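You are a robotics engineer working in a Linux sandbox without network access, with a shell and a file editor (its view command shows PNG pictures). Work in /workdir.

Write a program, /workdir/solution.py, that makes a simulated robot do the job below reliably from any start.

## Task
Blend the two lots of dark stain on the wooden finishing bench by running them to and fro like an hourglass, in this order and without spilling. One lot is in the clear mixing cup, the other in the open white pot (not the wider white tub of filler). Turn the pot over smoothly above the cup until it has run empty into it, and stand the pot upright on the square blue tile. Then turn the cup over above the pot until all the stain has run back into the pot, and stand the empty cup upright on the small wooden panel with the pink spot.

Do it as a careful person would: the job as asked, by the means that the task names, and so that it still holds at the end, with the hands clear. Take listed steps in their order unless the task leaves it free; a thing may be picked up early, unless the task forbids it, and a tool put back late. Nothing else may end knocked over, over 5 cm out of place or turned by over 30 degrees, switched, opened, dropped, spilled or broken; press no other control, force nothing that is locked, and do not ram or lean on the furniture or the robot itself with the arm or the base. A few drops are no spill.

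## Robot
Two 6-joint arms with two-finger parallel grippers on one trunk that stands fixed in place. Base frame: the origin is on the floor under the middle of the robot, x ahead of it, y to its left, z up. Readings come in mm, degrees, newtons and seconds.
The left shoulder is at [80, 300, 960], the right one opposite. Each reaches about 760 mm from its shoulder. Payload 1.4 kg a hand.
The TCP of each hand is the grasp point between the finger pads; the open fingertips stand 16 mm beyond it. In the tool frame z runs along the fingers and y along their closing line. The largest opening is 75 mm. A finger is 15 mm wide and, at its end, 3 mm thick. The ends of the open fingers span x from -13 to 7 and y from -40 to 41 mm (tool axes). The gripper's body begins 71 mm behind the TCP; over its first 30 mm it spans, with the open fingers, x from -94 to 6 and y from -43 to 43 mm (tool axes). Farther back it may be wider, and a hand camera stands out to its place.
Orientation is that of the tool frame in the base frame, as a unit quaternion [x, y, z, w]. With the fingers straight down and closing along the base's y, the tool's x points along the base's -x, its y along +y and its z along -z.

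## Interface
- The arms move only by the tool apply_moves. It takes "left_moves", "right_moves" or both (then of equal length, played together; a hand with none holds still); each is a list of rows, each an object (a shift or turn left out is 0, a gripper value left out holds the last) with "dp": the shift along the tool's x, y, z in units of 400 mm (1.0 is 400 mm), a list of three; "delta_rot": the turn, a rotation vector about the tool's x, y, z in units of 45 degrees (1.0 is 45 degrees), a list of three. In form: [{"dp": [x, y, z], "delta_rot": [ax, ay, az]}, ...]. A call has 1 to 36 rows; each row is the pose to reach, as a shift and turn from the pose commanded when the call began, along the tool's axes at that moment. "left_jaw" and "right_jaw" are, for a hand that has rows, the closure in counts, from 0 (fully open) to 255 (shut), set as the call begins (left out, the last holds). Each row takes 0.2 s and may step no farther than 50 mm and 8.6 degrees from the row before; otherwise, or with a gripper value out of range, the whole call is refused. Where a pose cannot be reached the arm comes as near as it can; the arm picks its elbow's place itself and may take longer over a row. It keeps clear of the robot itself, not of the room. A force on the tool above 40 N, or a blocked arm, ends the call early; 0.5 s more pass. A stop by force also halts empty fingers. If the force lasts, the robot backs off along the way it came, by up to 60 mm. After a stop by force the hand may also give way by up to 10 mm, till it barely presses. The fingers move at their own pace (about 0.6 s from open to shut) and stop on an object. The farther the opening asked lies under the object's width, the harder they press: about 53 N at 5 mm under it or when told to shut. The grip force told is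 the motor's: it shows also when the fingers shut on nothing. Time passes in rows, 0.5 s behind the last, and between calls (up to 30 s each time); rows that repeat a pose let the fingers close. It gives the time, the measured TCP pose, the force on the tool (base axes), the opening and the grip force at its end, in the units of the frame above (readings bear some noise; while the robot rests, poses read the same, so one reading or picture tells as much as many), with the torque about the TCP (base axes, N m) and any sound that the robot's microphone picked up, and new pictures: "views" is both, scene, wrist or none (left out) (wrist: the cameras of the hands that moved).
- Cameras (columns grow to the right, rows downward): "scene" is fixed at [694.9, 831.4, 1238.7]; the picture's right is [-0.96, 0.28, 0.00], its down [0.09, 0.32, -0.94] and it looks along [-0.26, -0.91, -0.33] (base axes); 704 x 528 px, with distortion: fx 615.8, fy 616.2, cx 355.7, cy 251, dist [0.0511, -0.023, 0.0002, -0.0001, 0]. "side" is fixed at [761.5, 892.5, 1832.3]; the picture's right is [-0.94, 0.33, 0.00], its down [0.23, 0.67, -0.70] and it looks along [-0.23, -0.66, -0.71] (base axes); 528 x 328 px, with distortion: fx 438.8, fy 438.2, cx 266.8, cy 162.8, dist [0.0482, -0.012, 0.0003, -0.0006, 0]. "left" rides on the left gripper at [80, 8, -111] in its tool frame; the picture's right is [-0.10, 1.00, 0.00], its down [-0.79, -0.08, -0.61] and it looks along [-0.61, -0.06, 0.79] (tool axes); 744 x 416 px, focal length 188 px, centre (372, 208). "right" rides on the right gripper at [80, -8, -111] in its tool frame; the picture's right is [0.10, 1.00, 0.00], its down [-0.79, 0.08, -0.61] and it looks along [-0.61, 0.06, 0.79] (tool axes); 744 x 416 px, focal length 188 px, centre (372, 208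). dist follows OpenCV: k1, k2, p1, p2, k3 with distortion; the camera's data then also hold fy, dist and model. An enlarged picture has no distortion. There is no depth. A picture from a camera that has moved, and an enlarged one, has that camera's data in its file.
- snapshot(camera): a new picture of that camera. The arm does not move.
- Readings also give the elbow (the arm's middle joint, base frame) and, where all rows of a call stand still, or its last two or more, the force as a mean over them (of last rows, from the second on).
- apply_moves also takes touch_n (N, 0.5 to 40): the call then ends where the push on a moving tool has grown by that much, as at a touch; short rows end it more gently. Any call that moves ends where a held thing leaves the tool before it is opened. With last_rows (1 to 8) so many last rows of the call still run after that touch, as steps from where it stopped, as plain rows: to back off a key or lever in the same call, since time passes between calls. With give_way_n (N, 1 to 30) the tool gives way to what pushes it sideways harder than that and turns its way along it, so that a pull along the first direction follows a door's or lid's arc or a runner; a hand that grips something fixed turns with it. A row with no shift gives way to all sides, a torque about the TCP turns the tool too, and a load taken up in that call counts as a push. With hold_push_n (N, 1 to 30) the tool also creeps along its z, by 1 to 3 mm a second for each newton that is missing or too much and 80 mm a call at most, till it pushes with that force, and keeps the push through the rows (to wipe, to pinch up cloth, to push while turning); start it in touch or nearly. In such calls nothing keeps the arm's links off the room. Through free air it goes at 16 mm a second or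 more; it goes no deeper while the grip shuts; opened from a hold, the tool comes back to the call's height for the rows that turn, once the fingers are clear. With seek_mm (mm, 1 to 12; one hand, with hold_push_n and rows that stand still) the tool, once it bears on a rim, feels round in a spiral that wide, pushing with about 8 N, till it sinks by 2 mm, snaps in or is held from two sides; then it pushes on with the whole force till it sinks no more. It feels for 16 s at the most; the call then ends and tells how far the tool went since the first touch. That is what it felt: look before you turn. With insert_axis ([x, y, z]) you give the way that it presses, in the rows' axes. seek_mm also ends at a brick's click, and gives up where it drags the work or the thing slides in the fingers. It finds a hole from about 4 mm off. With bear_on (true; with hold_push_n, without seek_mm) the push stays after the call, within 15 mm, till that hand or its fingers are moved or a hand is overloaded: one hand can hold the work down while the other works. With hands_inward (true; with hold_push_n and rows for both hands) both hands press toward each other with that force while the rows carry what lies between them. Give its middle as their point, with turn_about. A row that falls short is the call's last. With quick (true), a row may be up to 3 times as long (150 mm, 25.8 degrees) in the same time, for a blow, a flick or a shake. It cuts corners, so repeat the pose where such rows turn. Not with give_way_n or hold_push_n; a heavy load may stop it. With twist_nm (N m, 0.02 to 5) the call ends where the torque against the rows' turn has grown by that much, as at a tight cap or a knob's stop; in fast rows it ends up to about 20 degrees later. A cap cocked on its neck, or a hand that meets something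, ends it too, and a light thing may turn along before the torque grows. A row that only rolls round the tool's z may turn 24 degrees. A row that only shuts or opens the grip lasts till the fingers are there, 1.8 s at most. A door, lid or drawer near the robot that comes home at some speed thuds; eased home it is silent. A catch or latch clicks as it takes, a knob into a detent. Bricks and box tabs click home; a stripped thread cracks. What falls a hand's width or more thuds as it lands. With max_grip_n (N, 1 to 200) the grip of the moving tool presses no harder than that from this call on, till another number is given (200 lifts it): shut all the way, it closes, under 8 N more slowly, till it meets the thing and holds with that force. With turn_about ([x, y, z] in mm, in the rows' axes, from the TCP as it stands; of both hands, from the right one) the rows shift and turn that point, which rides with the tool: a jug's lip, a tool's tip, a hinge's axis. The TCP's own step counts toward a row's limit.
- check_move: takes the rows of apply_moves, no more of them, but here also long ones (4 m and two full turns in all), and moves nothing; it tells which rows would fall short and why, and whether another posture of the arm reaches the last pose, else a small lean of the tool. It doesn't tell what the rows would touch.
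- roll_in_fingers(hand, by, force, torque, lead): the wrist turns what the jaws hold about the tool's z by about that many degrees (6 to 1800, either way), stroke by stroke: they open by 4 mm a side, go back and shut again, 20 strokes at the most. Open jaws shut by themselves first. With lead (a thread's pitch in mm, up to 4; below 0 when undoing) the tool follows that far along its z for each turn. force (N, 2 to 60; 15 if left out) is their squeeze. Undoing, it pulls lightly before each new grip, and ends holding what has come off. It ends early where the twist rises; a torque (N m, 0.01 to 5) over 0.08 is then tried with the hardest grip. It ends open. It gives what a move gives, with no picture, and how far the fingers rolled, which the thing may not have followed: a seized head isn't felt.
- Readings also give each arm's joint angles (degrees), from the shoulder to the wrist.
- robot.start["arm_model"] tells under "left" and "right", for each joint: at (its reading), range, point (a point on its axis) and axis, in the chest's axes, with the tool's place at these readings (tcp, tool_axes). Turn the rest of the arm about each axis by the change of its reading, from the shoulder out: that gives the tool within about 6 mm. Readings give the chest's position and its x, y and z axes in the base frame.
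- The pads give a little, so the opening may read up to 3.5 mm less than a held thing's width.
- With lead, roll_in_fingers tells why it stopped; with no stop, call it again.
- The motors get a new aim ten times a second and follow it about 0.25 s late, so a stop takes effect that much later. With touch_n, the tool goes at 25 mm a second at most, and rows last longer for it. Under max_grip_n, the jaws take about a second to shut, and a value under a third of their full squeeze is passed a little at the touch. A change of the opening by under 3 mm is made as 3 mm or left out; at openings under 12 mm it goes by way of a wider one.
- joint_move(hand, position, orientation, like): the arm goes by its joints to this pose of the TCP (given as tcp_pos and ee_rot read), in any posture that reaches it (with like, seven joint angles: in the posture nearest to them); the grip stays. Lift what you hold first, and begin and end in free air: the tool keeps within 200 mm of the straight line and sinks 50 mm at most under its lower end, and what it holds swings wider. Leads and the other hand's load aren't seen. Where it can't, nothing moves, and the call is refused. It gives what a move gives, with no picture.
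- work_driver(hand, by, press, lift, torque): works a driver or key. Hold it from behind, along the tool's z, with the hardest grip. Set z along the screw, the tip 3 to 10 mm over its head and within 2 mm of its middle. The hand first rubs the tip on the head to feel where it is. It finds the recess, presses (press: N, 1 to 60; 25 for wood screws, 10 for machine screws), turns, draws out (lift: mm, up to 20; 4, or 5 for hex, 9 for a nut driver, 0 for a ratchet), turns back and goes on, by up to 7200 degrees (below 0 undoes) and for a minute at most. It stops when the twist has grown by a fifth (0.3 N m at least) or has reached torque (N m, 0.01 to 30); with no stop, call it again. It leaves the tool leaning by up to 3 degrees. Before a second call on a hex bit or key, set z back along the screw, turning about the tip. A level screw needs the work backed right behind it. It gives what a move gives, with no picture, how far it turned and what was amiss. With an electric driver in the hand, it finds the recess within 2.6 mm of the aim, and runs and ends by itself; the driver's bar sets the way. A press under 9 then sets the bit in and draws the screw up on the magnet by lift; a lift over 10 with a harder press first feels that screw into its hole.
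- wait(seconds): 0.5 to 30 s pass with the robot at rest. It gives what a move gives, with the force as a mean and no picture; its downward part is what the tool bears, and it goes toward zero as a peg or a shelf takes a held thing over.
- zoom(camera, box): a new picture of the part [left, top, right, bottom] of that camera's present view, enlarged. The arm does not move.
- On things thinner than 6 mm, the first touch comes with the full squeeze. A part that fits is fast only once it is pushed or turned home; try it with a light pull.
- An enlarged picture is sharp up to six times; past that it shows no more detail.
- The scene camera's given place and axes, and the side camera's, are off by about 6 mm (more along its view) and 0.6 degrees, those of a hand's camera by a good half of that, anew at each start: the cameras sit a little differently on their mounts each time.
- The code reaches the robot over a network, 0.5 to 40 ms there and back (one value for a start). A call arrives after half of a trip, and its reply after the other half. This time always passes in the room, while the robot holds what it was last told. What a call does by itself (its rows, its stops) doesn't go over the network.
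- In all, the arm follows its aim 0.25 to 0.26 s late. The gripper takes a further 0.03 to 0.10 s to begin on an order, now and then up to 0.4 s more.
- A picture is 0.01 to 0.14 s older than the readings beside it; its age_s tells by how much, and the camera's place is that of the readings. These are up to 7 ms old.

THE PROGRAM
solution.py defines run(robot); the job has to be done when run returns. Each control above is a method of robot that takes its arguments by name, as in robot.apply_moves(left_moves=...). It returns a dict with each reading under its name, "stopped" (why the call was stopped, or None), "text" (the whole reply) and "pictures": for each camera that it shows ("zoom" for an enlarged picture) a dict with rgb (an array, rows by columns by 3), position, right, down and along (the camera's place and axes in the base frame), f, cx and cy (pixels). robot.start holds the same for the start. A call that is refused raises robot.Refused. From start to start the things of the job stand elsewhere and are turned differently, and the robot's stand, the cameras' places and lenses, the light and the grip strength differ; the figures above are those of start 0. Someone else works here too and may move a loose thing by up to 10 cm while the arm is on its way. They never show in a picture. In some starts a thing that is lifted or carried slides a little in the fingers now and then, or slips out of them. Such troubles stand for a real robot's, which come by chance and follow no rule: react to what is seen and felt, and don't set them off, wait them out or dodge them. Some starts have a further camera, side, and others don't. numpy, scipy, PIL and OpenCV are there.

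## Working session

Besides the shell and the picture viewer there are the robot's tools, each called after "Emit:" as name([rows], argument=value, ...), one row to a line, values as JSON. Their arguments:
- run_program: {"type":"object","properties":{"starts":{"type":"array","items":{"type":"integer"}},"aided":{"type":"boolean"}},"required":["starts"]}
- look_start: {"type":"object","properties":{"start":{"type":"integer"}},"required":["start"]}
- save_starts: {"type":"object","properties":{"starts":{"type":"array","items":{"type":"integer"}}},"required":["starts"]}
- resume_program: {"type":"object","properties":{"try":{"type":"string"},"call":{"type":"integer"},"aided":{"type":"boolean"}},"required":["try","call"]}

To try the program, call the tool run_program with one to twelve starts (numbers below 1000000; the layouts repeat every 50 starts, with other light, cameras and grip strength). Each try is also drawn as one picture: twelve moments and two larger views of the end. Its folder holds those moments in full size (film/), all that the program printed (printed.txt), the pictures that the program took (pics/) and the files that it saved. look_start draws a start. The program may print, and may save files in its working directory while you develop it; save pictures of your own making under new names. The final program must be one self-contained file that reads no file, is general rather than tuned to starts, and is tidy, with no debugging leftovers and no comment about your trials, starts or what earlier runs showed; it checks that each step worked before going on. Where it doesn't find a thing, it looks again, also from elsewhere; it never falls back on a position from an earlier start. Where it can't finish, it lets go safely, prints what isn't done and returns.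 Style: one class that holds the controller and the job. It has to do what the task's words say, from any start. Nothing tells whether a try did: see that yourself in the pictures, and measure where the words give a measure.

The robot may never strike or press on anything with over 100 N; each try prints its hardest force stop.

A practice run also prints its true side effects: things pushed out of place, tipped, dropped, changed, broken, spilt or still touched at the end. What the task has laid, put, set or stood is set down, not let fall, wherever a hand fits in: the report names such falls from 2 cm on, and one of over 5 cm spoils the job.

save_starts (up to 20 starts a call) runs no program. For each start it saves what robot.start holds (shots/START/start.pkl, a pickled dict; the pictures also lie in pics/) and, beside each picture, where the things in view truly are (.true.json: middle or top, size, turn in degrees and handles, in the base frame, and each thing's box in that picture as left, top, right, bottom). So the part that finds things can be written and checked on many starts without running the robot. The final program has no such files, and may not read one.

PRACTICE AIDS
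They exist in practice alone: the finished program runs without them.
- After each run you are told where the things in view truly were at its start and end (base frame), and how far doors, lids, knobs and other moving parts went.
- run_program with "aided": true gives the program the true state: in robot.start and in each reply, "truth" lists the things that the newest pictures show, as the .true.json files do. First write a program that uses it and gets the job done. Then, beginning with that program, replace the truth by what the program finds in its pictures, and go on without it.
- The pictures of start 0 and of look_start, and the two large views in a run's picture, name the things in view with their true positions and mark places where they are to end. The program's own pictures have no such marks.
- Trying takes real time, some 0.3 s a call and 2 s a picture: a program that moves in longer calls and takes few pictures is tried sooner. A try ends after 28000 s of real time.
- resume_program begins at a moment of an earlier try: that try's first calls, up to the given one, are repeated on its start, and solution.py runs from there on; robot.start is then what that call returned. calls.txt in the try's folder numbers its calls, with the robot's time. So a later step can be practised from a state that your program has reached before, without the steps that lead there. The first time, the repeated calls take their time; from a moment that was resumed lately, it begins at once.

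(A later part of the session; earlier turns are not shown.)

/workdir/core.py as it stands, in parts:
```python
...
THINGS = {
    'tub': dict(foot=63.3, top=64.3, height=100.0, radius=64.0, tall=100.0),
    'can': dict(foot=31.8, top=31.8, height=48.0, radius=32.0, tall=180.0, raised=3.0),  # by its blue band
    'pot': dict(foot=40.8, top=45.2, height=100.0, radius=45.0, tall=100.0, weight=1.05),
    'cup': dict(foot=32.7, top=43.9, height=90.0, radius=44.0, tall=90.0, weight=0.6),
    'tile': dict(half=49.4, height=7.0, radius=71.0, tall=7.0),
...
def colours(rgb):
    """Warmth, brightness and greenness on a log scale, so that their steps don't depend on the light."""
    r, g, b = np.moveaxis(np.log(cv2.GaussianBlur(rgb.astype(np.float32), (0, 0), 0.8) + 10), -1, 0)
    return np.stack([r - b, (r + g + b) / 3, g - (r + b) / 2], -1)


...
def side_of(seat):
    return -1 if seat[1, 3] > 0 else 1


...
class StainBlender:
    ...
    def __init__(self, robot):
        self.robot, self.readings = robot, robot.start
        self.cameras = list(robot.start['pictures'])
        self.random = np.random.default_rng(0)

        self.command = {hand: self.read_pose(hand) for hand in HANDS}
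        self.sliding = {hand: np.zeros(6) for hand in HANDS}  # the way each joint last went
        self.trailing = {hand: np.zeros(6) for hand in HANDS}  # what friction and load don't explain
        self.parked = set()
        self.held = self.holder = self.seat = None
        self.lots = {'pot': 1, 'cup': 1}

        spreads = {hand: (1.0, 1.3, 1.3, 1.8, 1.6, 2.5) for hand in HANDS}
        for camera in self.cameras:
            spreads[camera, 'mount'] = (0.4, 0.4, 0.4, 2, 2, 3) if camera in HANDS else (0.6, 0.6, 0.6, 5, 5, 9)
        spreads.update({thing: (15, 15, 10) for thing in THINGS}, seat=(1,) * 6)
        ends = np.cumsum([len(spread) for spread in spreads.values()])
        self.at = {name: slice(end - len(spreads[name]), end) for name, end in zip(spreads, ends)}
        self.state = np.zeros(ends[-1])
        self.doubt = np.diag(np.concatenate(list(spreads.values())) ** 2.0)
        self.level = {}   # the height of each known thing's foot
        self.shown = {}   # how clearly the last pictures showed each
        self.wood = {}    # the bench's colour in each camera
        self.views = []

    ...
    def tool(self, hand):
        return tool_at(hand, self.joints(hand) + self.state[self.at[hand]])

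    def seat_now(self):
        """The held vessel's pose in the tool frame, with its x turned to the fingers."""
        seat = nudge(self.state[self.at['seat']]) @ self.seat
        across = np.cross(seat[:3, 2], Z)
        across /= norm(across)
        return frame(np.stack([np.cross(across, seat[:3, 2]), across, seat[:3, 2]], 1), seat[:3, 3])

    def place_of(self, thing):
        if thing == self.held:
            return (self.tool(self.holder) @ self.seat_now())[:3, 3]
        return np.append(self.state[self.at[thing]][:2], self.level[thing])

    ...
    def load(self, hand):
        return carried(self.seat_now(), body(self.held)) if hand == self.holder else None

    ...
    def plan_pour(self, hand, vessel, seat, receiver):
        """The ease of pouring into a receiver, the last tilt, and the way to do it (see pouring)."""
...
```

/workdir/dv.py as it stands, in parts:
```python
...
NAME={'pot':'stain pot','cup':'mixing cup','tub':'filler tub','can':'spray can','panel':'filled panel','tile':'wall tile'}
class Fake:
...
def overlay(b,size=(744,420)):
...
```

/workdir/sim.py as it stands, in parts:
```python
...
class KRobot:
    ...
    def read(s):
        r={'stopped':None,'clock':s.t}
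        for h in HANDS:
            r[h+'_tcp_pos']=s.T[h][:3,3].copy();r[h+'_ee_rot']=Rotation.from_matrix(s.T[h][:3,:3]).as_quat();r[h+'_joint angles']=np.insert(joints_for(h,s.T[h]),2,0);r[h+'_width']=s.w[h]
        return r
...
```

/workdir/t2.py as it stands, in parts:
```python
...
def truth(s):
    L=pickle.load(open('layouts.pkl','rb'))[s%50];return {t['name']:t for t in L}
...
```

```bash
cd /workdir; cat sim.py dv.py t1.py mm.py; python3 - <<'E'
import pickle
L=pickle.load(open('layouts.pkl','rb'))
print(type(L), len(L))
k=list(L)[0] if isinstance(L,dict) else 0
print(L[k])
E
```

```text
# kinematic fake robot for planner tests
from dv import *
LAY=pickle.load(open('/workdir/layouts.pkl','rb'))
class KRobot:
    Refused=KeyError
    def __init__(s):
        s.T={h:frame(pointing(0,90),(397,300*k,885)) for h,k in HANDS.items()};s.w={h:75 for h in HANDS};s.t=0;s.start=s.read();s.start['pictures']={}
    def read(s):
        r={'stopped':None,'clock':s.t}
        for h in HANDS:
            r[h+'_tcp_pos']=s.T[h][:3,3].copy();r[h+'_ee_rot']=Rotation.from_matrix(s.T[h][:3,:3]).as_quat();r[h+'_joint angles']=np.insert(joints_for(h,s.T[h]),2,0);r[h+'_width']=s.w[h]
        return r
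    def wait(s,seconds): s.t+=seconds;return s.read()
    def apply_moves(s,**k):
        for h in HANDS:
            if h+'_jaw' in k: s.w[h]=6 if k[h+'_jaw']>250 else 37
            if h+'_moves' in k:
                A=s.T[h];s.t+=.5
                for m in k[h+'_moves']:
                    T=A@nudge(np.r_[np.array(m['delta_rot'])*45,np.array(m['dp'])*400]);q=joints_for(h,T);s.t+=.2
                    assert np.abs(tool_at(h,q)-T).max()<.1
                    s.T[h]=T
        return s.read()
class K(StainBlender):
    def __init__(s,robot,lay):
        super().__init__(robot);s.ev=[]
        for k,p in lay.items(): s.reset(k,[*p,0],(1,1,1));s.level[k]=BENCH+THINGS[k].get('raised',0)
    def look(s): s.shown={k:{'a':1} for k in s.level}
    def find(s,*a): pass
    def stain_in_cup(s): return s.lots['cup']*.2
    def check_hold(s): pass
    def sag(s,h,q): return 0
    def pick_up(s,h,v,seat):
        s.ev.append('%s:%s%+d/%d(%.1f)'%(h[0].upper(),v,side_of(seat),round(math.degrees(math.asin(-seat[2,2]))),s.plan_stand(h,v,seat,s.place_of(v))[0]));return super().pick_up(h,v,seat)
    def set_down(s,goal=None,place=None):
        e=s.plan_stand(s.holder,s.held,s.seat_now(),s.top_of(goal) if goal else place)[0]
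        s.ev.append('>%s(%.1f)'%(goal or '%d,%d'%tuple(place[:2]),e));return super().set_down(goal,place)
    def pour(s,r):
        e,t,w=s.plan_pour(s.holder,s.held,s.seat_now(),r)[:3];s.ev.append('pour%d(%.1f)'%(t,e));return super().pour(r)
core.FRICTION*=0
def layout(i):
    T={t['name']:t for t in LAY[i]};return {k:np.array(T[n]['centre'][:2]) for k,n in NAME.items()}
if __name__=='__main__':
  for i in (map(int,sys.argv[1:]) if sys.argv[1:] else range(50)):
    r=KRobot();b=K(r,layout(i));t=time.time()
    try: b.run();res=''
    except RuntimeError as e: res='FAIL '+str(e)
    print(i,'%.0fs/%.0fs'%(time.time()-t,r.t),' '.join(b.ev),res,flush=True)
# offline helpers
import sys,pickle,glob,time,json
sys.path.insert(0,'/workdir')
from core import *
import core
np.set_printoptions(precision=1,suppress=True,linewidth=190)
NAME={'pot':'stain pot','cup':'mixing cup','tub':'filler tub','can':'spray can','panel':'filled panel','tile':'wall tile'}
class Fake:
    def __init__(s,r,pics): s.start=dict(r,pictures=pics);s.r=r;s.p=pics
    def wait(s,seconds): return s.r
    def snapshot(s,camera): return {'pictures':{camera:s.p[camera]}}
def overlay(b,size=(744,420)):
    poses=b.poses(b.state[None]);ims=[]
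    for v in b.views:
        im=v['rgb'][...,::-1].copy();m=v['past arms']<9000;im[m]=(im[m]*.7+(50,0,0)).astype(np.uint8)
        for t in b.level:
            _,w,n,sc,vis=contour(v,t,inv(poses[v['name']])@poses[t],12)
            for p,ok in zip(w[0],vis[0]):
                if np.abs(p).max()<3000: cv2.circle(im,(int(p[0]*16),int(p[1]*16)),12,(0,255,0) if ok else (0,0,255),-1,cv2.LINE_AA,4)
        ims.append(im)
    ims=[i for v,i in sorted(zip([v['name'] for v in b.views],ims),key=lambda a:a[0])]
    out=np.zeros((416+528,744*2,3),np.uint8)
    for k,im in enumerate(ims):
        im=im[:528,:744];out[416*(k//2):416*(k//2)+im.shape[0],744*(k%2):744*(k%2)+im.shape[1]]=im
    return out
from dv import *
for f in sorted(glob.glob(sys.argv[1]+'/survey.pkl')):
    r,pics,T=pickle.load(open(f,'rb'));b=StainBlender(Fake(r,pics));t=time.time();b.look()
    print(f[9:-11].ljust(8),'%.1fs'%(time.time()-t),' '.join('%s %s %.1f'%(k,(b.place_of(k)[:2]-T[NAME[k]]['centre'][:2]).round().astype(int),sum(b.shown[k].values())) if k in b.level else k+' NONE' for k in THINGS))
    cv2.imwrite('v/o_%s.png'%f[9:-11],overlay(b))
import sys,cv2,numpy as np
out,cols,W=sys.argv[1],int(sys.argv[2]),int(sys.argv[3]);ims=[]
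for f in sys.argv[4:]:
    im=cv2.imread(f);s=W/im.shape[1];im=cv2.resize(im,None,fx=s,fy=s,interpolation=cv2.INTER_AREA if s<1 else cv2.INTER_CUBIC)[:,:W]
    cv2.putText(im,f.split('/')[-1][:-4],(5,18),0,0.55,(0,255,255),1);ims.append(im)
rows=[]
for i in range(0,len(ims),cols):
    r=ims[i:i+cols];H=max(x.shape[0] for x in r);row=np.zeros((H,W*cols,3),np.uint8)
    for k,x in enumerate(r): row[:x.shape[0],k*W:k*W+x.shape[1]]=x
    rows.append(row)
cv2.imwrite(out,np.vstack(rows))
<class 'list'> 50
[{'name': 'stain pot', 'centre': [540.0, -26.0, 900.0], 'size': [90.0, 88.0, 100.0], 'yaw': -125.0, 'tilt': 0, 'foot_top_z': [850.0, 950.0], 'box': [7, 260, 190, 372]}, {'name': 'mixing cup', 'centre': [542.0, 119.0, 895.0], 'size': [88.0, 86.0, 90.0], 'yaw': 115.0, 'tilt': 0, 'foot_top_z': [850.0, 940.0], 'box': [159, 260, 268, 362]}, {'name': 'wall tile', 'centre': [586.0, -201.0, 853.0], 'size': [100.0, 100.0, 7.0], 'yaw': -155.0, 'tilt': 0, 'foot_top_z': [850.0, 857.0], 'box': [28, 272, 93, 304]}, {'name': 'filled panel', 'centre': [561.0, 290.0, 859.0], 'size': [160.0, 110.0, 18.0], 'yaw': -90.0, 'tilt': 0, 'foot_top_z': [850.0, 868.0], 'box': [325, 253, 428, 300]}, {'name': 'spray can', 'centre': [560.0, -330.0, 933.0], 'size': [64.0, 64.0, 166.0], 'yaw': 90.0, 'tilt': 0, 'foot_top_z': [850.0, 1016.0], 'box': [0, 283, 24, 314]}, {'name': 'filler tub', 'centre': [521.0, 450.0, 900.0], 'size': [128.0, 128.0, 100.0], 'yaw': -90.0, 'tilt': 0, 'foot_top_z': [850.0, 950.0], 'box': [470, 220, 664, 374]}, {'name': 'painted slat', 'centre': [681.0, 410.0, 860.0], 'size': [180.0, 60.0, 20.0], 'yaw': -90.0, 'tilt': 0, 'foot_top_z': [850.0, 870.0]}, {'name': 'wax tin', 'centre': [741.0, 190.0, 864.0], 'size': [104.0, 104.0, 28.0], 'yaw': -90.0, 'tilt': 0, 'foot_top_z': [850.0, 878.0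]}, {'name': 'painted slat', 'centre': [771.0, 410.0, 860.0], 'size': [180.0, 60.0, 20.0], 'yaw': -90.0, 'tilt': 0, 'foot_top_z': [850.0, 870.0]}, {'name': 'primer dish', 'centre': [761.0, -110.0, 873.0], 'size': [120.0, 117.0, 46.0], 'yaw': -180.0, 'tilt': 0, 'foot_top_z': [850.0, 896.0], 'box': [150, 323, 225, 363]}, {'name': 'oil dish', 'centre': [761.0, 50.0, 873.0], 'size': [120.0, 117.0, 46.0], 'yaw': -180.0, 'tilt': 0, 'foot_top_z': [850.0, 896.0], 'box': [228, 322, 292, 364]}, {'name': 'paint brush', 'centre': [840.0, -290.0, 858.0], 'size': [220.0, 51.0, 17.0], 'yaw': 0.0, 'tilt': 0, 'foot_top_z': [850.0, 867.0], 'handles': [[776.0, -290.0, 858.0]], 'box': [144, 340, 176, 361]}]
```

View /workdir/start0/pics/000_side.png

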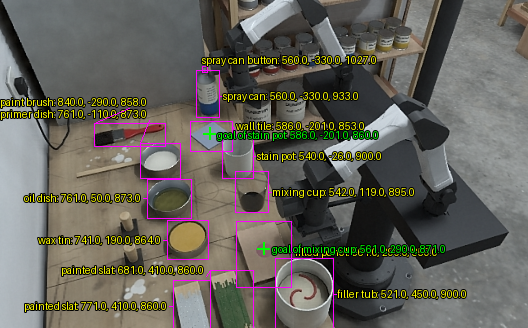

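```bash
cd /workdir; cat solution.py | head -40; ls runs | tail -20; ls runs/009_start0 2>/dev/null; python3 sim.py 0 1 2 3 4 5 6 7 8 9
```

```text
import sys; sys.path.insert(0,'/workdir')
from lib import *
def run(robot):
    d=Dev2(robot)
    d.play({h:interp(d.cmd[h],pose(ori(0,90),[370,300*SG[h],1040]),30,5)+interp(pose(ori(0,90),[370,300*SG[h],1040]),pose(ori(-30*SG[h],55),[420,300*SG[h],1150]),30,5) for h in SG},jaw=140)
    r=d.note(robot.wait(seconds=.5),'wait')
    pics={c:d.snap(c) for c in robot.start['pictures']}
    pickle.dump(({k:v for k,v in r.items() if k!='pictures'},pics,d.truth),open('survey.pkl','wb'))
008_start17
008_start2
008_start28
008_start29
008_start4
008_start5
008_start7
008_start8
009_start10
009_start11
009_start14
009_start16
009_start19
009_start2
009_start24
009_start26
009_start27
009_start29
009_start6
009_start9
0 4s/164s R:pot+1/20(1.0) pour115(0.9) >tile(1.0) R:cup+1/15(0.5) pour118(0.1) >490,0(0.5) L:cup-1/32(1.0) >panel(1.0) 
1 4s/174s R:pot-1/15(1.0) pour115(0.9) >tile(0.9) R:cup-1/32(1.0) pour118(0.1) >529,0(1.0) L:cup-1/32(1.0) >panel(1.0) 
2 5s/227s L:cup+1/32(1.0) >579,40(1.0) L:pot+1/26(0.9) >587,160(1.0) R:pot+1/20(1.0) pour121(0.9) >tile(1.0) R:cup+1/20(1.0) pour118(0.9) >579,40(1.0) L:cup-1/32(1.0) >panel(1.0) 
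3 1s/167s R:pot+1/26(1.0) pour118(0.9) >tile(1.0) R:cup+1/26(1.0) pour118(0.9) >529,0(1.0) L:cup+1/32(1.0) >panel(1.0) 
4 9s/198s L:cup+1/32(1.0) >560,120(1.0) R:pot-1/15(1.0) pour115(0.9) >tile(1.0) R:cup-1/32(1.0) pour118(0.6) >560,0(1.0) L:cup-1/32(1.0) >panel(1.0) 
5 8s/201s L:cup+1/32(1.0) >560,80(1.0) R:pot+1/26(0.9) pour118(0.9) >tile(1.0) R:cup-1/32(1.0) pour115(0.2) >560,0(1.0) L:cup-1/32(1.0) >panel(1.0) 
6 4s/170s R:pot+1/20(1.0) pour115(0.9) >tile(1.0) R:cup+1/15(0.5) pour118(0.6) >529,0(0.5) L:cup-1/32(1.0) >panel(1.0) 
7 1s/168s R:pot+1/15(1.0) pour115(0.9) >tile(1.0) R:cup+1/26(1.0) pour118(0.9) >484,0(1.0) L:cup-1/32(1.0) >panel(1.0) 
8 4s/166s R:pot+1/15(0.9) pour118(0.8) >tile(1.0) R:cup-1/32(1.0) pour115(0.2) >529,40(1.0) L:cup-1/32(1.0) >panel(1.0) 
9 3s/68s R:pot+1/20(1.0) pour115(0.9) >tile(1.0) FAIL the cup cannot be taken and poured from where the things stand
```

```bash
cd /workdir; df -h . | tail -1; cat > dev.py <<'E'
# logging subclass for development runs
import sys,pickle,time,os,copy,traceback
sys.path.insert(0,'/workdir')
from dv import *
KEEP=('state','doubt','level','held','holder','seat','lots','wood','shown','readings','command')
class Tap:
    def __init__(s,robot): s.r=robot;s.start=robot.start;s.Refused=robot.Refused;s.n=0;s.truth={};s.note(robot.start);s.log=[]
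    def note(s,r):
        for t in r.get('truth') or []: s.truth[t['name']]=t
    def __getattr__(s,name):
        f=getattr(s.r,name)
        def g(**k):
            r=f(**k);s.n+=1;s.note(r)
            if r.get('stopped'): print('  call',s.n,name,'STOPPED',r['stopped'],'|',r['text'][:300].replace('\n',' '))
            snd=[l for l in r.get('text','').split('\n') if 'sound' in l.lower() or 'heard' in l.lower()]
            if snd: print('  call',s.n,snd)
            if name!='snapshot': s.log.append((s.n,name,k,{a:b for a,b in r.items() if a not in('pictures','truth')}))
            return r
        return g
class Dev(StainBlender):
    nl=0
    def say(s,*a): print('[%d %.0fs]'%(s.robot.n,s.readings['clock']),*a,flush=True)
    def take_in(s):
        s.nl+=1
        pre={k:copy.deepcopy(getattr(s,k)) for k in KEEP if k!='readings'};pre['readings']={a:b for a,b in s.readings.items() if a not in('pictures','truth')}
        views=[{k:(cv2.imencode('.png',v,[cv2.IMWRITE_PNG_COMPRESSION,1])[1] if k=='rgb' else v) for k,v in w.items() if k not in('colours','free')} for w in s.views]
        t=time.process_time();super().take_in();t=time.process_time()-t
        pickle.dump((pre,views,copy.deepcopy(s.robot.truth),s.robot.n),open('look%02d.pkl'%s.nl,'wb'))
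        cv2.imwrite('look%02d.jpg'%s.nl,overlay(s))
        s.say('look',s.nl,'%.1fs'%t,report(s,s.robot.truth))
    def pick_up(s,h,v,seat):
        s.say('PICK',h,v,'side',side_of(seat),'slant',round(math.degrees(math.asin(-seat[2,2]))),'at',s.place_of(v));return super().pick_up(h,v,seat)
    def set_down(s,goal=None,place=None):
        s.say('SET',goal,place);return super().set_down(goal,place)
    def pour(s,r):
        s.say('POUR',r,s.plan_pour(s.holder,s.held,s.seat_now(),r));return super().pour(r)
    def let_go(s):
        s.say('letgo',s.place_of(s.held));return super().let_go()
def main(robot,cls=Dev):
    tap=Tap(robot);b=cls(tap)
    try: b.run()
    except Exception: traceback.print_exc(file=sys.stdout)
    finally: pickle.dump(tap.log,open('calls.pkl','wb'))
E
cat >> dv.py <<'E'
def report(s,T):
    out=[]
    for k in ('pot','cup','tile','panel'):
        if k not in s.level: out.append(k+' NONE');continue
        t=T.get(NAME[k]);sh='/'.join('%d'%round(10*s.shown[k][c]) for c in sorted(s.shown[k]))
        if k==s.held:
            P=s.tool(s.holder)@s.seat_now();c=(P@(0,0,THINGS[k]['height']/2,1))[:3];tilt=math.degrees(math.acos(P[2,2]))
            out.append('*%s %s t%.0f%s w%.1f seat%s %s'%(k,(c-t['centre']).round().astype(int) if t else c.round(),tilt,'/%d'%t['tilt'] if t else '',s.readings[s.holder+'_width'],s.state[s.at['seat']].round().astype(int),sh))
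        else: out.append('%s %s%s %s'%(k,(s.place_of(k)[:2]-(t['centre'][:2] if t else 0)).round().astype(int),' T%d'%t['tilt'] if t and t['tilt'] else '',sh))
    return ' | '.join(out).replace('[ ','[').replace('  ',' ')
def load_look(f,cls=None):
    pre,views,T,n=pickle.load(open(f,'rb'))
    for v in views: v['rgb']=cv2.imdecode(v['rgb'],1);v['colours']=colours(v['rgb']);v['free']={}
    b=(cls or StainBlender)(Fake(pre['readings'],{v['name']:v for v in views}))
    for k,v in pre.items(): setattr(b,k,v)
    b.views=views
    return b,T
E
cat > solution.py <<'E'
import sys; sys.path.insert(0,'/workdir')
import dev
def run(robot): dev.main(robot)
E
```

```text
/dev/vda        252G  2.6G   79G   4% /
```

Emit:
run_program(starts=[3], aided=true)

```text
start 3: the program ran to its end; ended at 235 s after 218 calls; force stops 0; side effects: none; picture: runs/010_start3/film.png
truly, at the start (base frame, mm): stain pot middle [577.0, -39.0, 900.0], turned 3.0 degrees; mixing cup middle [555.0, 95.0, 895.0], turned 54.0 degrees; wall tile middle [548.0, -200.0, 853.0], turned 62.0 degrees; filled panel middle [546.0, 268.0, 859.0], turned -165.0 degrees; spray can middle [560.0, -380.0, 933.0], turned 90.0 degrees; filler tub middle [560.0, 432.0, 900.0], turned -90.0 degrees; spray can button middle [560.0, -380.0, 1028.0], slid to -0.0 (shut 0.0, open 4.0); painted slat middle [720.0, 392.0, 860.0], turned -90.0 degrees; sanding drawer middle [644.0, -190.0, 663.0], slid to 0.0 (shut 0.0, open 360.0); mixer speed dial middle [660.0, 555.0, 905.0], turned to 0.0 degrees (shut 0.0, open 160.0); wax tin middle [780.0, 172.0, 864.0], turned -90.0 degrees; painted slat middle [810.0, 392.0, 860.0], turned -90.0 degrees; primer dish middle [800.0, -128.0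, 873.0], turned -180.0 degrees
truly, at the end (base frame, mm): stain pot middle [553.0, -201.0, 907.0], turned -11.0 degrees; mixing cup middle [549.0, 269.0, 913.0], turned 73.0 degrees; wall tile middle [548.0, -200.0, 853.0], turned 62.0 degrees; filled panel middle [546.0, 268.0, 859.0], turned -165.0 degrees; spray can button middle [560.0, -380.0, 1028.0], slid to -0.0 (shut 0.0, open 4.0); spray can middle [560.0, -380.0, 933.0], turned 90.0 degrees; filler tub middle [560.0, 432.0, 900.0], turned -90.0 degrees; mixer speed dial middle [660.0, 555.0, 905.0], turned to 0.0 degrees (shut 0.0, open 160.0); painted slat middle [720.0, 392.0, 860.0], turned -90.0 degrees
truly, parts that move: spray can button slides from 0 (shut) to 4 (open) mm: -0 at the start, -0 to -0 on the way, -0 at the end; sanding drawer slides from 0 (shut) to 360 (open) mm: 0 at the start, 0 to 0 on the way, 0 at the end; mixer speed dial turns from 0 (shut) to 160 (open) degrees: 0 at the start, 0 to 0 on the way, 0 at the end; hood fan switch turns from 0 (shut) to 50 (open) degrees: -0 at the start, -0 to -0 on the way, -0 at the end
0/5/8 | cup [-2 3] 7/8/8/6 | tile [-3 3] 5/0/4/4 | panel [-4 3] 9/9/2/8
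[95 103s] look 13 1.0s pot [-4 3] 6/0/0/9 | cup [-2 3] 8/5/8/4 | tile [-3 3] 5/0/3/4 | panel [-4 3] 9/10/2/8
[105 112s] look 14 1.0s pot [-4 4] 4/0/0/8 | *cup [-3 2 1] t1/1 w6.5 seat[1 0 2 -1 -1 1] 7/5/7/2 | tile [-4 3] 4/0/0/4 | panel [-4 3] 9/7/2/6
[111 116s] look 15 1.0s pot [-4 3] 4/0/2/9 | *cup [-3 2 2] t1/0 w6.5 seat[1 0 1 0 -1 2] 7/5/6/4 | tile [-4 3] 5/0/1/4 | panel [-4 3] 9/10/2/8
[111 116s] POUR pot (np.float64(0.7877422361180397), np.float64(115.0), (22.011317956650313, -27, np.float64(0.0)))
[118 127s] look 16 1.0s pot [-4 3] 6/2/6/2 | *cup [-4 3 1] t1/2 w6.5 seat[1 0 1 -1 0 1] 3/7/5/0 | tile [-5 3] 5/0/4/1 | panel [-5 3] 9/3/2/8
[124 132s] look 17 1.0s pot [-5 4] 5/5/6/1 | *cup [-3 5 0] t24/23 w6.5 seat[1 0 1 -1 0 1] 2/7/4/0 | tile [-5 3] 5/0/5/1 | panel [-5 3] 9/6/2/8
[131 145s] look 18 1.0s pot [-5 4] 3/8/4/5 | *cup [-3 2 -2] t115/114 w5.8 seat[1 0 1 0 -1 2] 0/2/1/4 | tile [-5 4] 5/6/4/3 | panel [-4 4] 9/0/2/8
[132 152s] SET None [525.3   0.  850. ]
[138 159s] look 19 1.0s pot [-5 4] 2/2/2/8 | *cup [-4 4 0] t0/1 w5.8 seat[1 0 1 -1 -1 2] 5/5/6/2 | tile [-5 4] 3/0/2/4 | panel [-5 4] 9/8/2/8
[148 167s] look 20 0.9s pot [-5 4] 2/4/2/9 | *cup [-4 5 0] t0/0 w5.8 seat[1 -1 2 0 -1 2] 5/6/5/2 | tile [-5 4] 3/2/1/4 | panel [-5 4] 9/4/2/8
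[156 176s] letgo [529.9   3.1 849.8]
[164 182s] look 21 1.0s pot [-5 4] 5/6/5/8 | cup [-4 4] 5/8/5/2 | tile [-5 4] 4/2/1/4 | panel [-5 4] 9/8/2/8
[164 182s] PICK left cup side 1 slant 32 at [531.1   2.7 850. ]
[171 191s] look 22 1.0s pot [-4 4] 7/8/5/7 | cup [-3 3] 7/6/5/2 | tile [-4 4] 5/6/1/3 | panel [-4 3] 0/6/1/7
[177 195s] look 23 1.1s pot [-4 4] 4/8/3/7 | cup [-3 3] 5/6/6/2 | tile [-5 4] 4/6/1/3 | panel [-4 3] 0/6/1/5
[186 203s] look 24 1.0s pot [-4 4] 3/8/2/7 | *cup [-4 3 0] t3/3 w4.8 seat[0 0 -4 0 2 3] 5/7/5/3 | tile [-5 4] 5/6/1/3 | panel [-4 2] 0/5/1/4
[192 208s] look 25 1.0s pot [-4 4] 3/8/3/7 | *cup [-4 4 -1] t1/1 w4.8 seat[0 1 -4 0 2 3] 6/8/5/4 | tile [-5 4] 5/6/2/3 | panel [-4 3] 0/5/2/7
[192 208s] SET panel None
[198 214s] look 26 1.1s pot [-4 4] 0/8/7/7 | *cup [-4 2 0] t1/1 w4.8 seat[1 1 -4 0 2 3] 7/4/6/2 | tile [-5 3] 0/6/4/3 | panel [-4 3] 5/7/2/8
[206 221s] look 27 1.0s pot [-4 4] 0/8/7/7 | *cup [-3 2 0] t1/1 w4.8 seat[1 0 -5 0 2 3] 7/5/3/3 | tile [-5 3] 0/6/3/3 | panel [-4 2] 2/0/0/0
[209 225s] letgo [545.8 269.4 867.9]
[217 232s] look 28 1.0s pot [-4 3] 5/8/7/7 | cup [-3 2] 4/4/4/2 | tile [-4 3] 4/6/5/3 | panel [-3 2] 0/0/0/0
```

View /workdir/runs/010_start3/film.png

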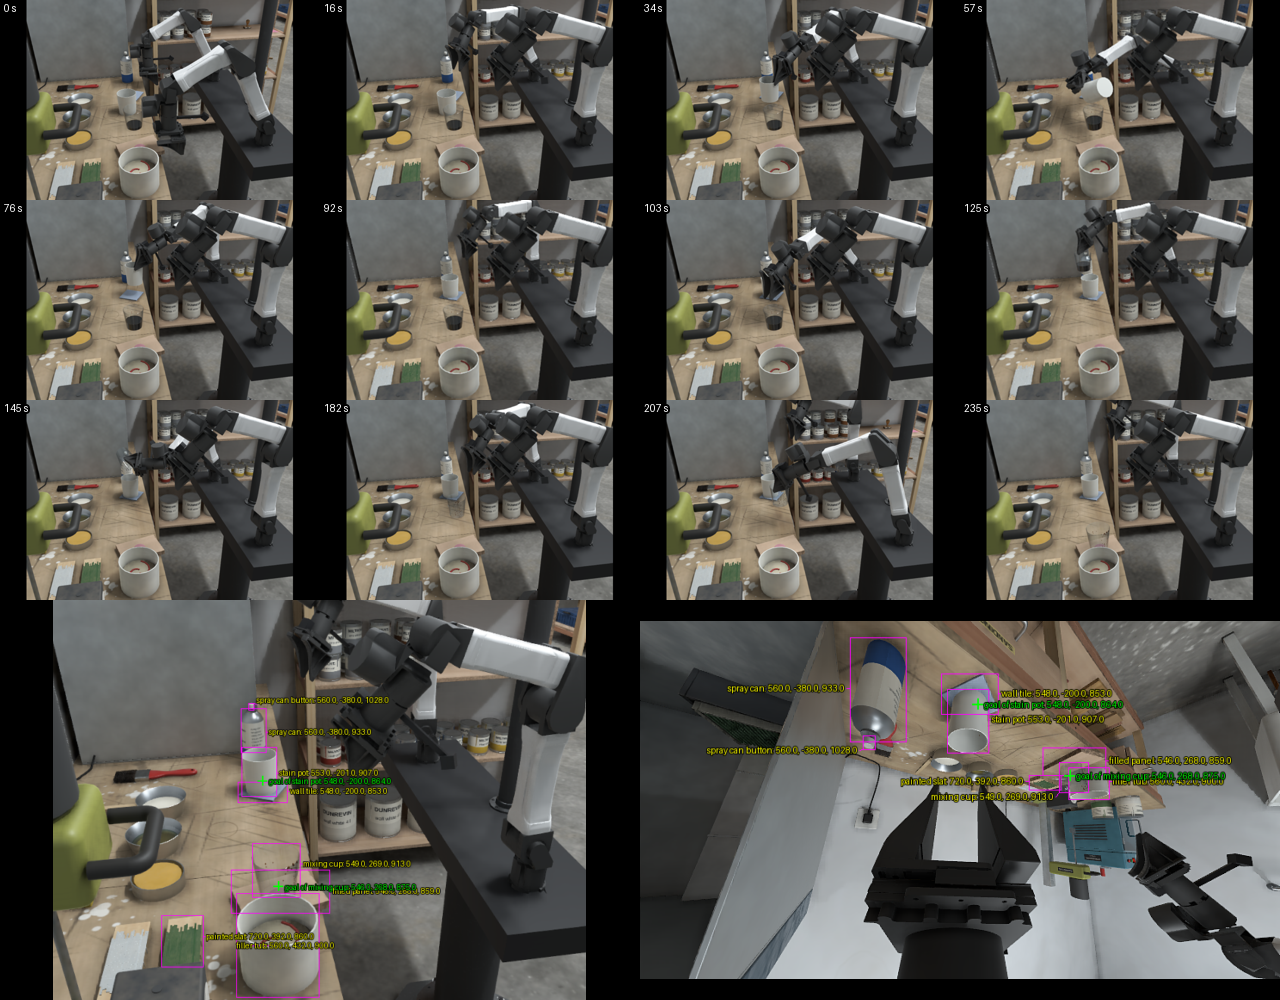

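```bash
cd /workdir; head -20 runs/010_start3/printed.txt
```

```text
[7 8s] look 1 3.5s pot [-2 4] 6/7/4/6 | cup [-1 3] 6/7/7/5 | tile [-3 4] 7/8/2/6 | panel [-3 3] 9/6/0/8
[7 8s] PICK right pot side 1 slant 20 at [574.6 -34.6 850. ]
[13 16s] look 2 1.0s pot [-2 3] 7/9/5/6 | cup [-1 3] 6/8/6/5 | tile [-2 3] 7/0/3/7 | panel [-2 3] 9/5/2/8
[19 21s] look 3 1.0s pot [-2 3] 5/5/4/4 | cup [-2 3] 6/7/6/3 | tile [-2 4] 7/0/2/8 | panel [-2 3] 9/4/2/8
[29 29s] look 4 0.8s *pot [-3 3 -1] t5/6 w6.5 seat[-2 -5 -2 -2 1 2] 3/6/3/5 | cup [-3 2] 6/6/7/3 | tile [-3 3] 3/0/2/8 | panel [-3 3] 8/0/1/8
[35 34s] look 5 0.9s *pot [-2 2 -1] t0/1 w6.5 seat[-2 -5 -2 -3 1 3] 4/6/5/4 | cup [-2 2] 7/9/8/3 | tile [-3 3] 6/0/2/8 | panel [-3 3] 9/5/2/8
[35 34s] POUR cup (np.float64(0.946), np.float64(121.0), (42.685154764683205, -27, np.float64(42.90761567349034)))
[42 42s] look 6 0.8s *pot [-2 3 0] t1/1 w6.1 seat[-2 -6 -2 -3 1 2] 5/5/7/0 | cup [-2 2] 4/1/6/5 | tile [-2 3] 6/0/5/6 | panel [-3 3] 9/7/2/8
[50 48s] look 7 0.8s *pot [-2 2 -1] t24/24 w6.1 seat[-1 -6 -2 -2 2 2] 7/5/7/2 | cup [-2 2] 3/3/6/5 | tile [-3 3] 8/0/4/7 | panel [-3 3] 9/0/2/8
[57 61s] look 8 1.0s *pot [-2 1 -1] t120/121 w5.8 seat[0 -7 -3 -2 3 2] 7/8/6/5 | cup [-2 1] 6/5/7/0 | tile [-4 3] 8/0/0/7 | panel [-4 3] 9/0/2/0
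[58 68s] SET tile None
[64 76s] look 9 1.0s *pot [-3 2 -2] t1/1 w5.8 seat[-2 -6 -3 -3 2 2] 4/6/5/7 | cup [-2 2] 7/8/8/6 | tile [-3 3] 8/0/7/5 | panel [-3 3] 9/6/2/8
[71 81s] look 10 1.0s *pot [-2 3 -2] t0/1 w5.8 seat[-2 -6 -3 -3 2 3] 4/6/5/7 | cup [-2 3] 7/7/8/7 | tile [-3 3] 5/2/5/4 | panel [-3 3] 8/2/2/8
[75 87s] letgo [ 550.5 -196.   856.8]
[83 93s] look 11 1.0s pot [-3 3] 5/9/6/7 | cup [-2 3] 7/8/8/6 | tile [-3 3] 5/6/4/3 | panel [-3 4] 9/6/2/8
[83 93s] PICK right cup side -1 slant 32 at [553.   98.1 850. ]
[89 99s] look 12 1.0s pot [-3 3] 4/0/5/8 | cup [-2 3] 7/8/8/6 | tile [-3 3] 5/0/4/4 | panel [-4 3] 9/9/2/8
[95 103s] look 13 1.0s pot [-4 3] 6/0/0/9 | cup [-2 3] 8/5/8/4 | tile [-3 3] 5/0/3/4 | panel [-4 3] 9/10/2/8
[105 112s] look 14 1.0s pot [-4 4] 4/0/0/8 | *cup [-3 2 1] t1/1 w6.5 seat[1 0 2 -1 -1 1] 7/5/7/2 | tile [-4 3] 4/0/0/4 | panel [-4 3] 9/7/2/6
[111 116s] look 15 1.0s pot [-4 3] 4/0/2/9 | *cup [-3 2 2] t1/0 w6.5 seat[1 0 1 0 -1 2] 7/5/6/4 | tile [-4 3] 5/0/1/4 | panel [-4 3] 9/10/2/8
```

```bash
cd /workdir; python3 - <<'E'
s=open('dev.py').read()
s=s.replace("""    tap=Tap(robot);b=cls(tap)
""","""    out=sys.stdout;sys.stdout=open('log.txt','w');tap=Tap(robot);b=cls(tap)
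""").replace("""    finally: pickle.dump(tap.log,open('calls.pkl','wb'))""","""    finally:
        pickle.dump(tap.log,open('calls.pkl','wb'));sys.stdout.close();sys.stdout=out
        L=open('log.txt').read().strip().split('\\n');print(''.join(l[:150]+'\\n' for l in L if not l.startswith('[') and not l.startswith('  ')or 'STOPPED' in l),end='')""")
open('dev.py','w').write(s)
E
```

```text
(no output)
```

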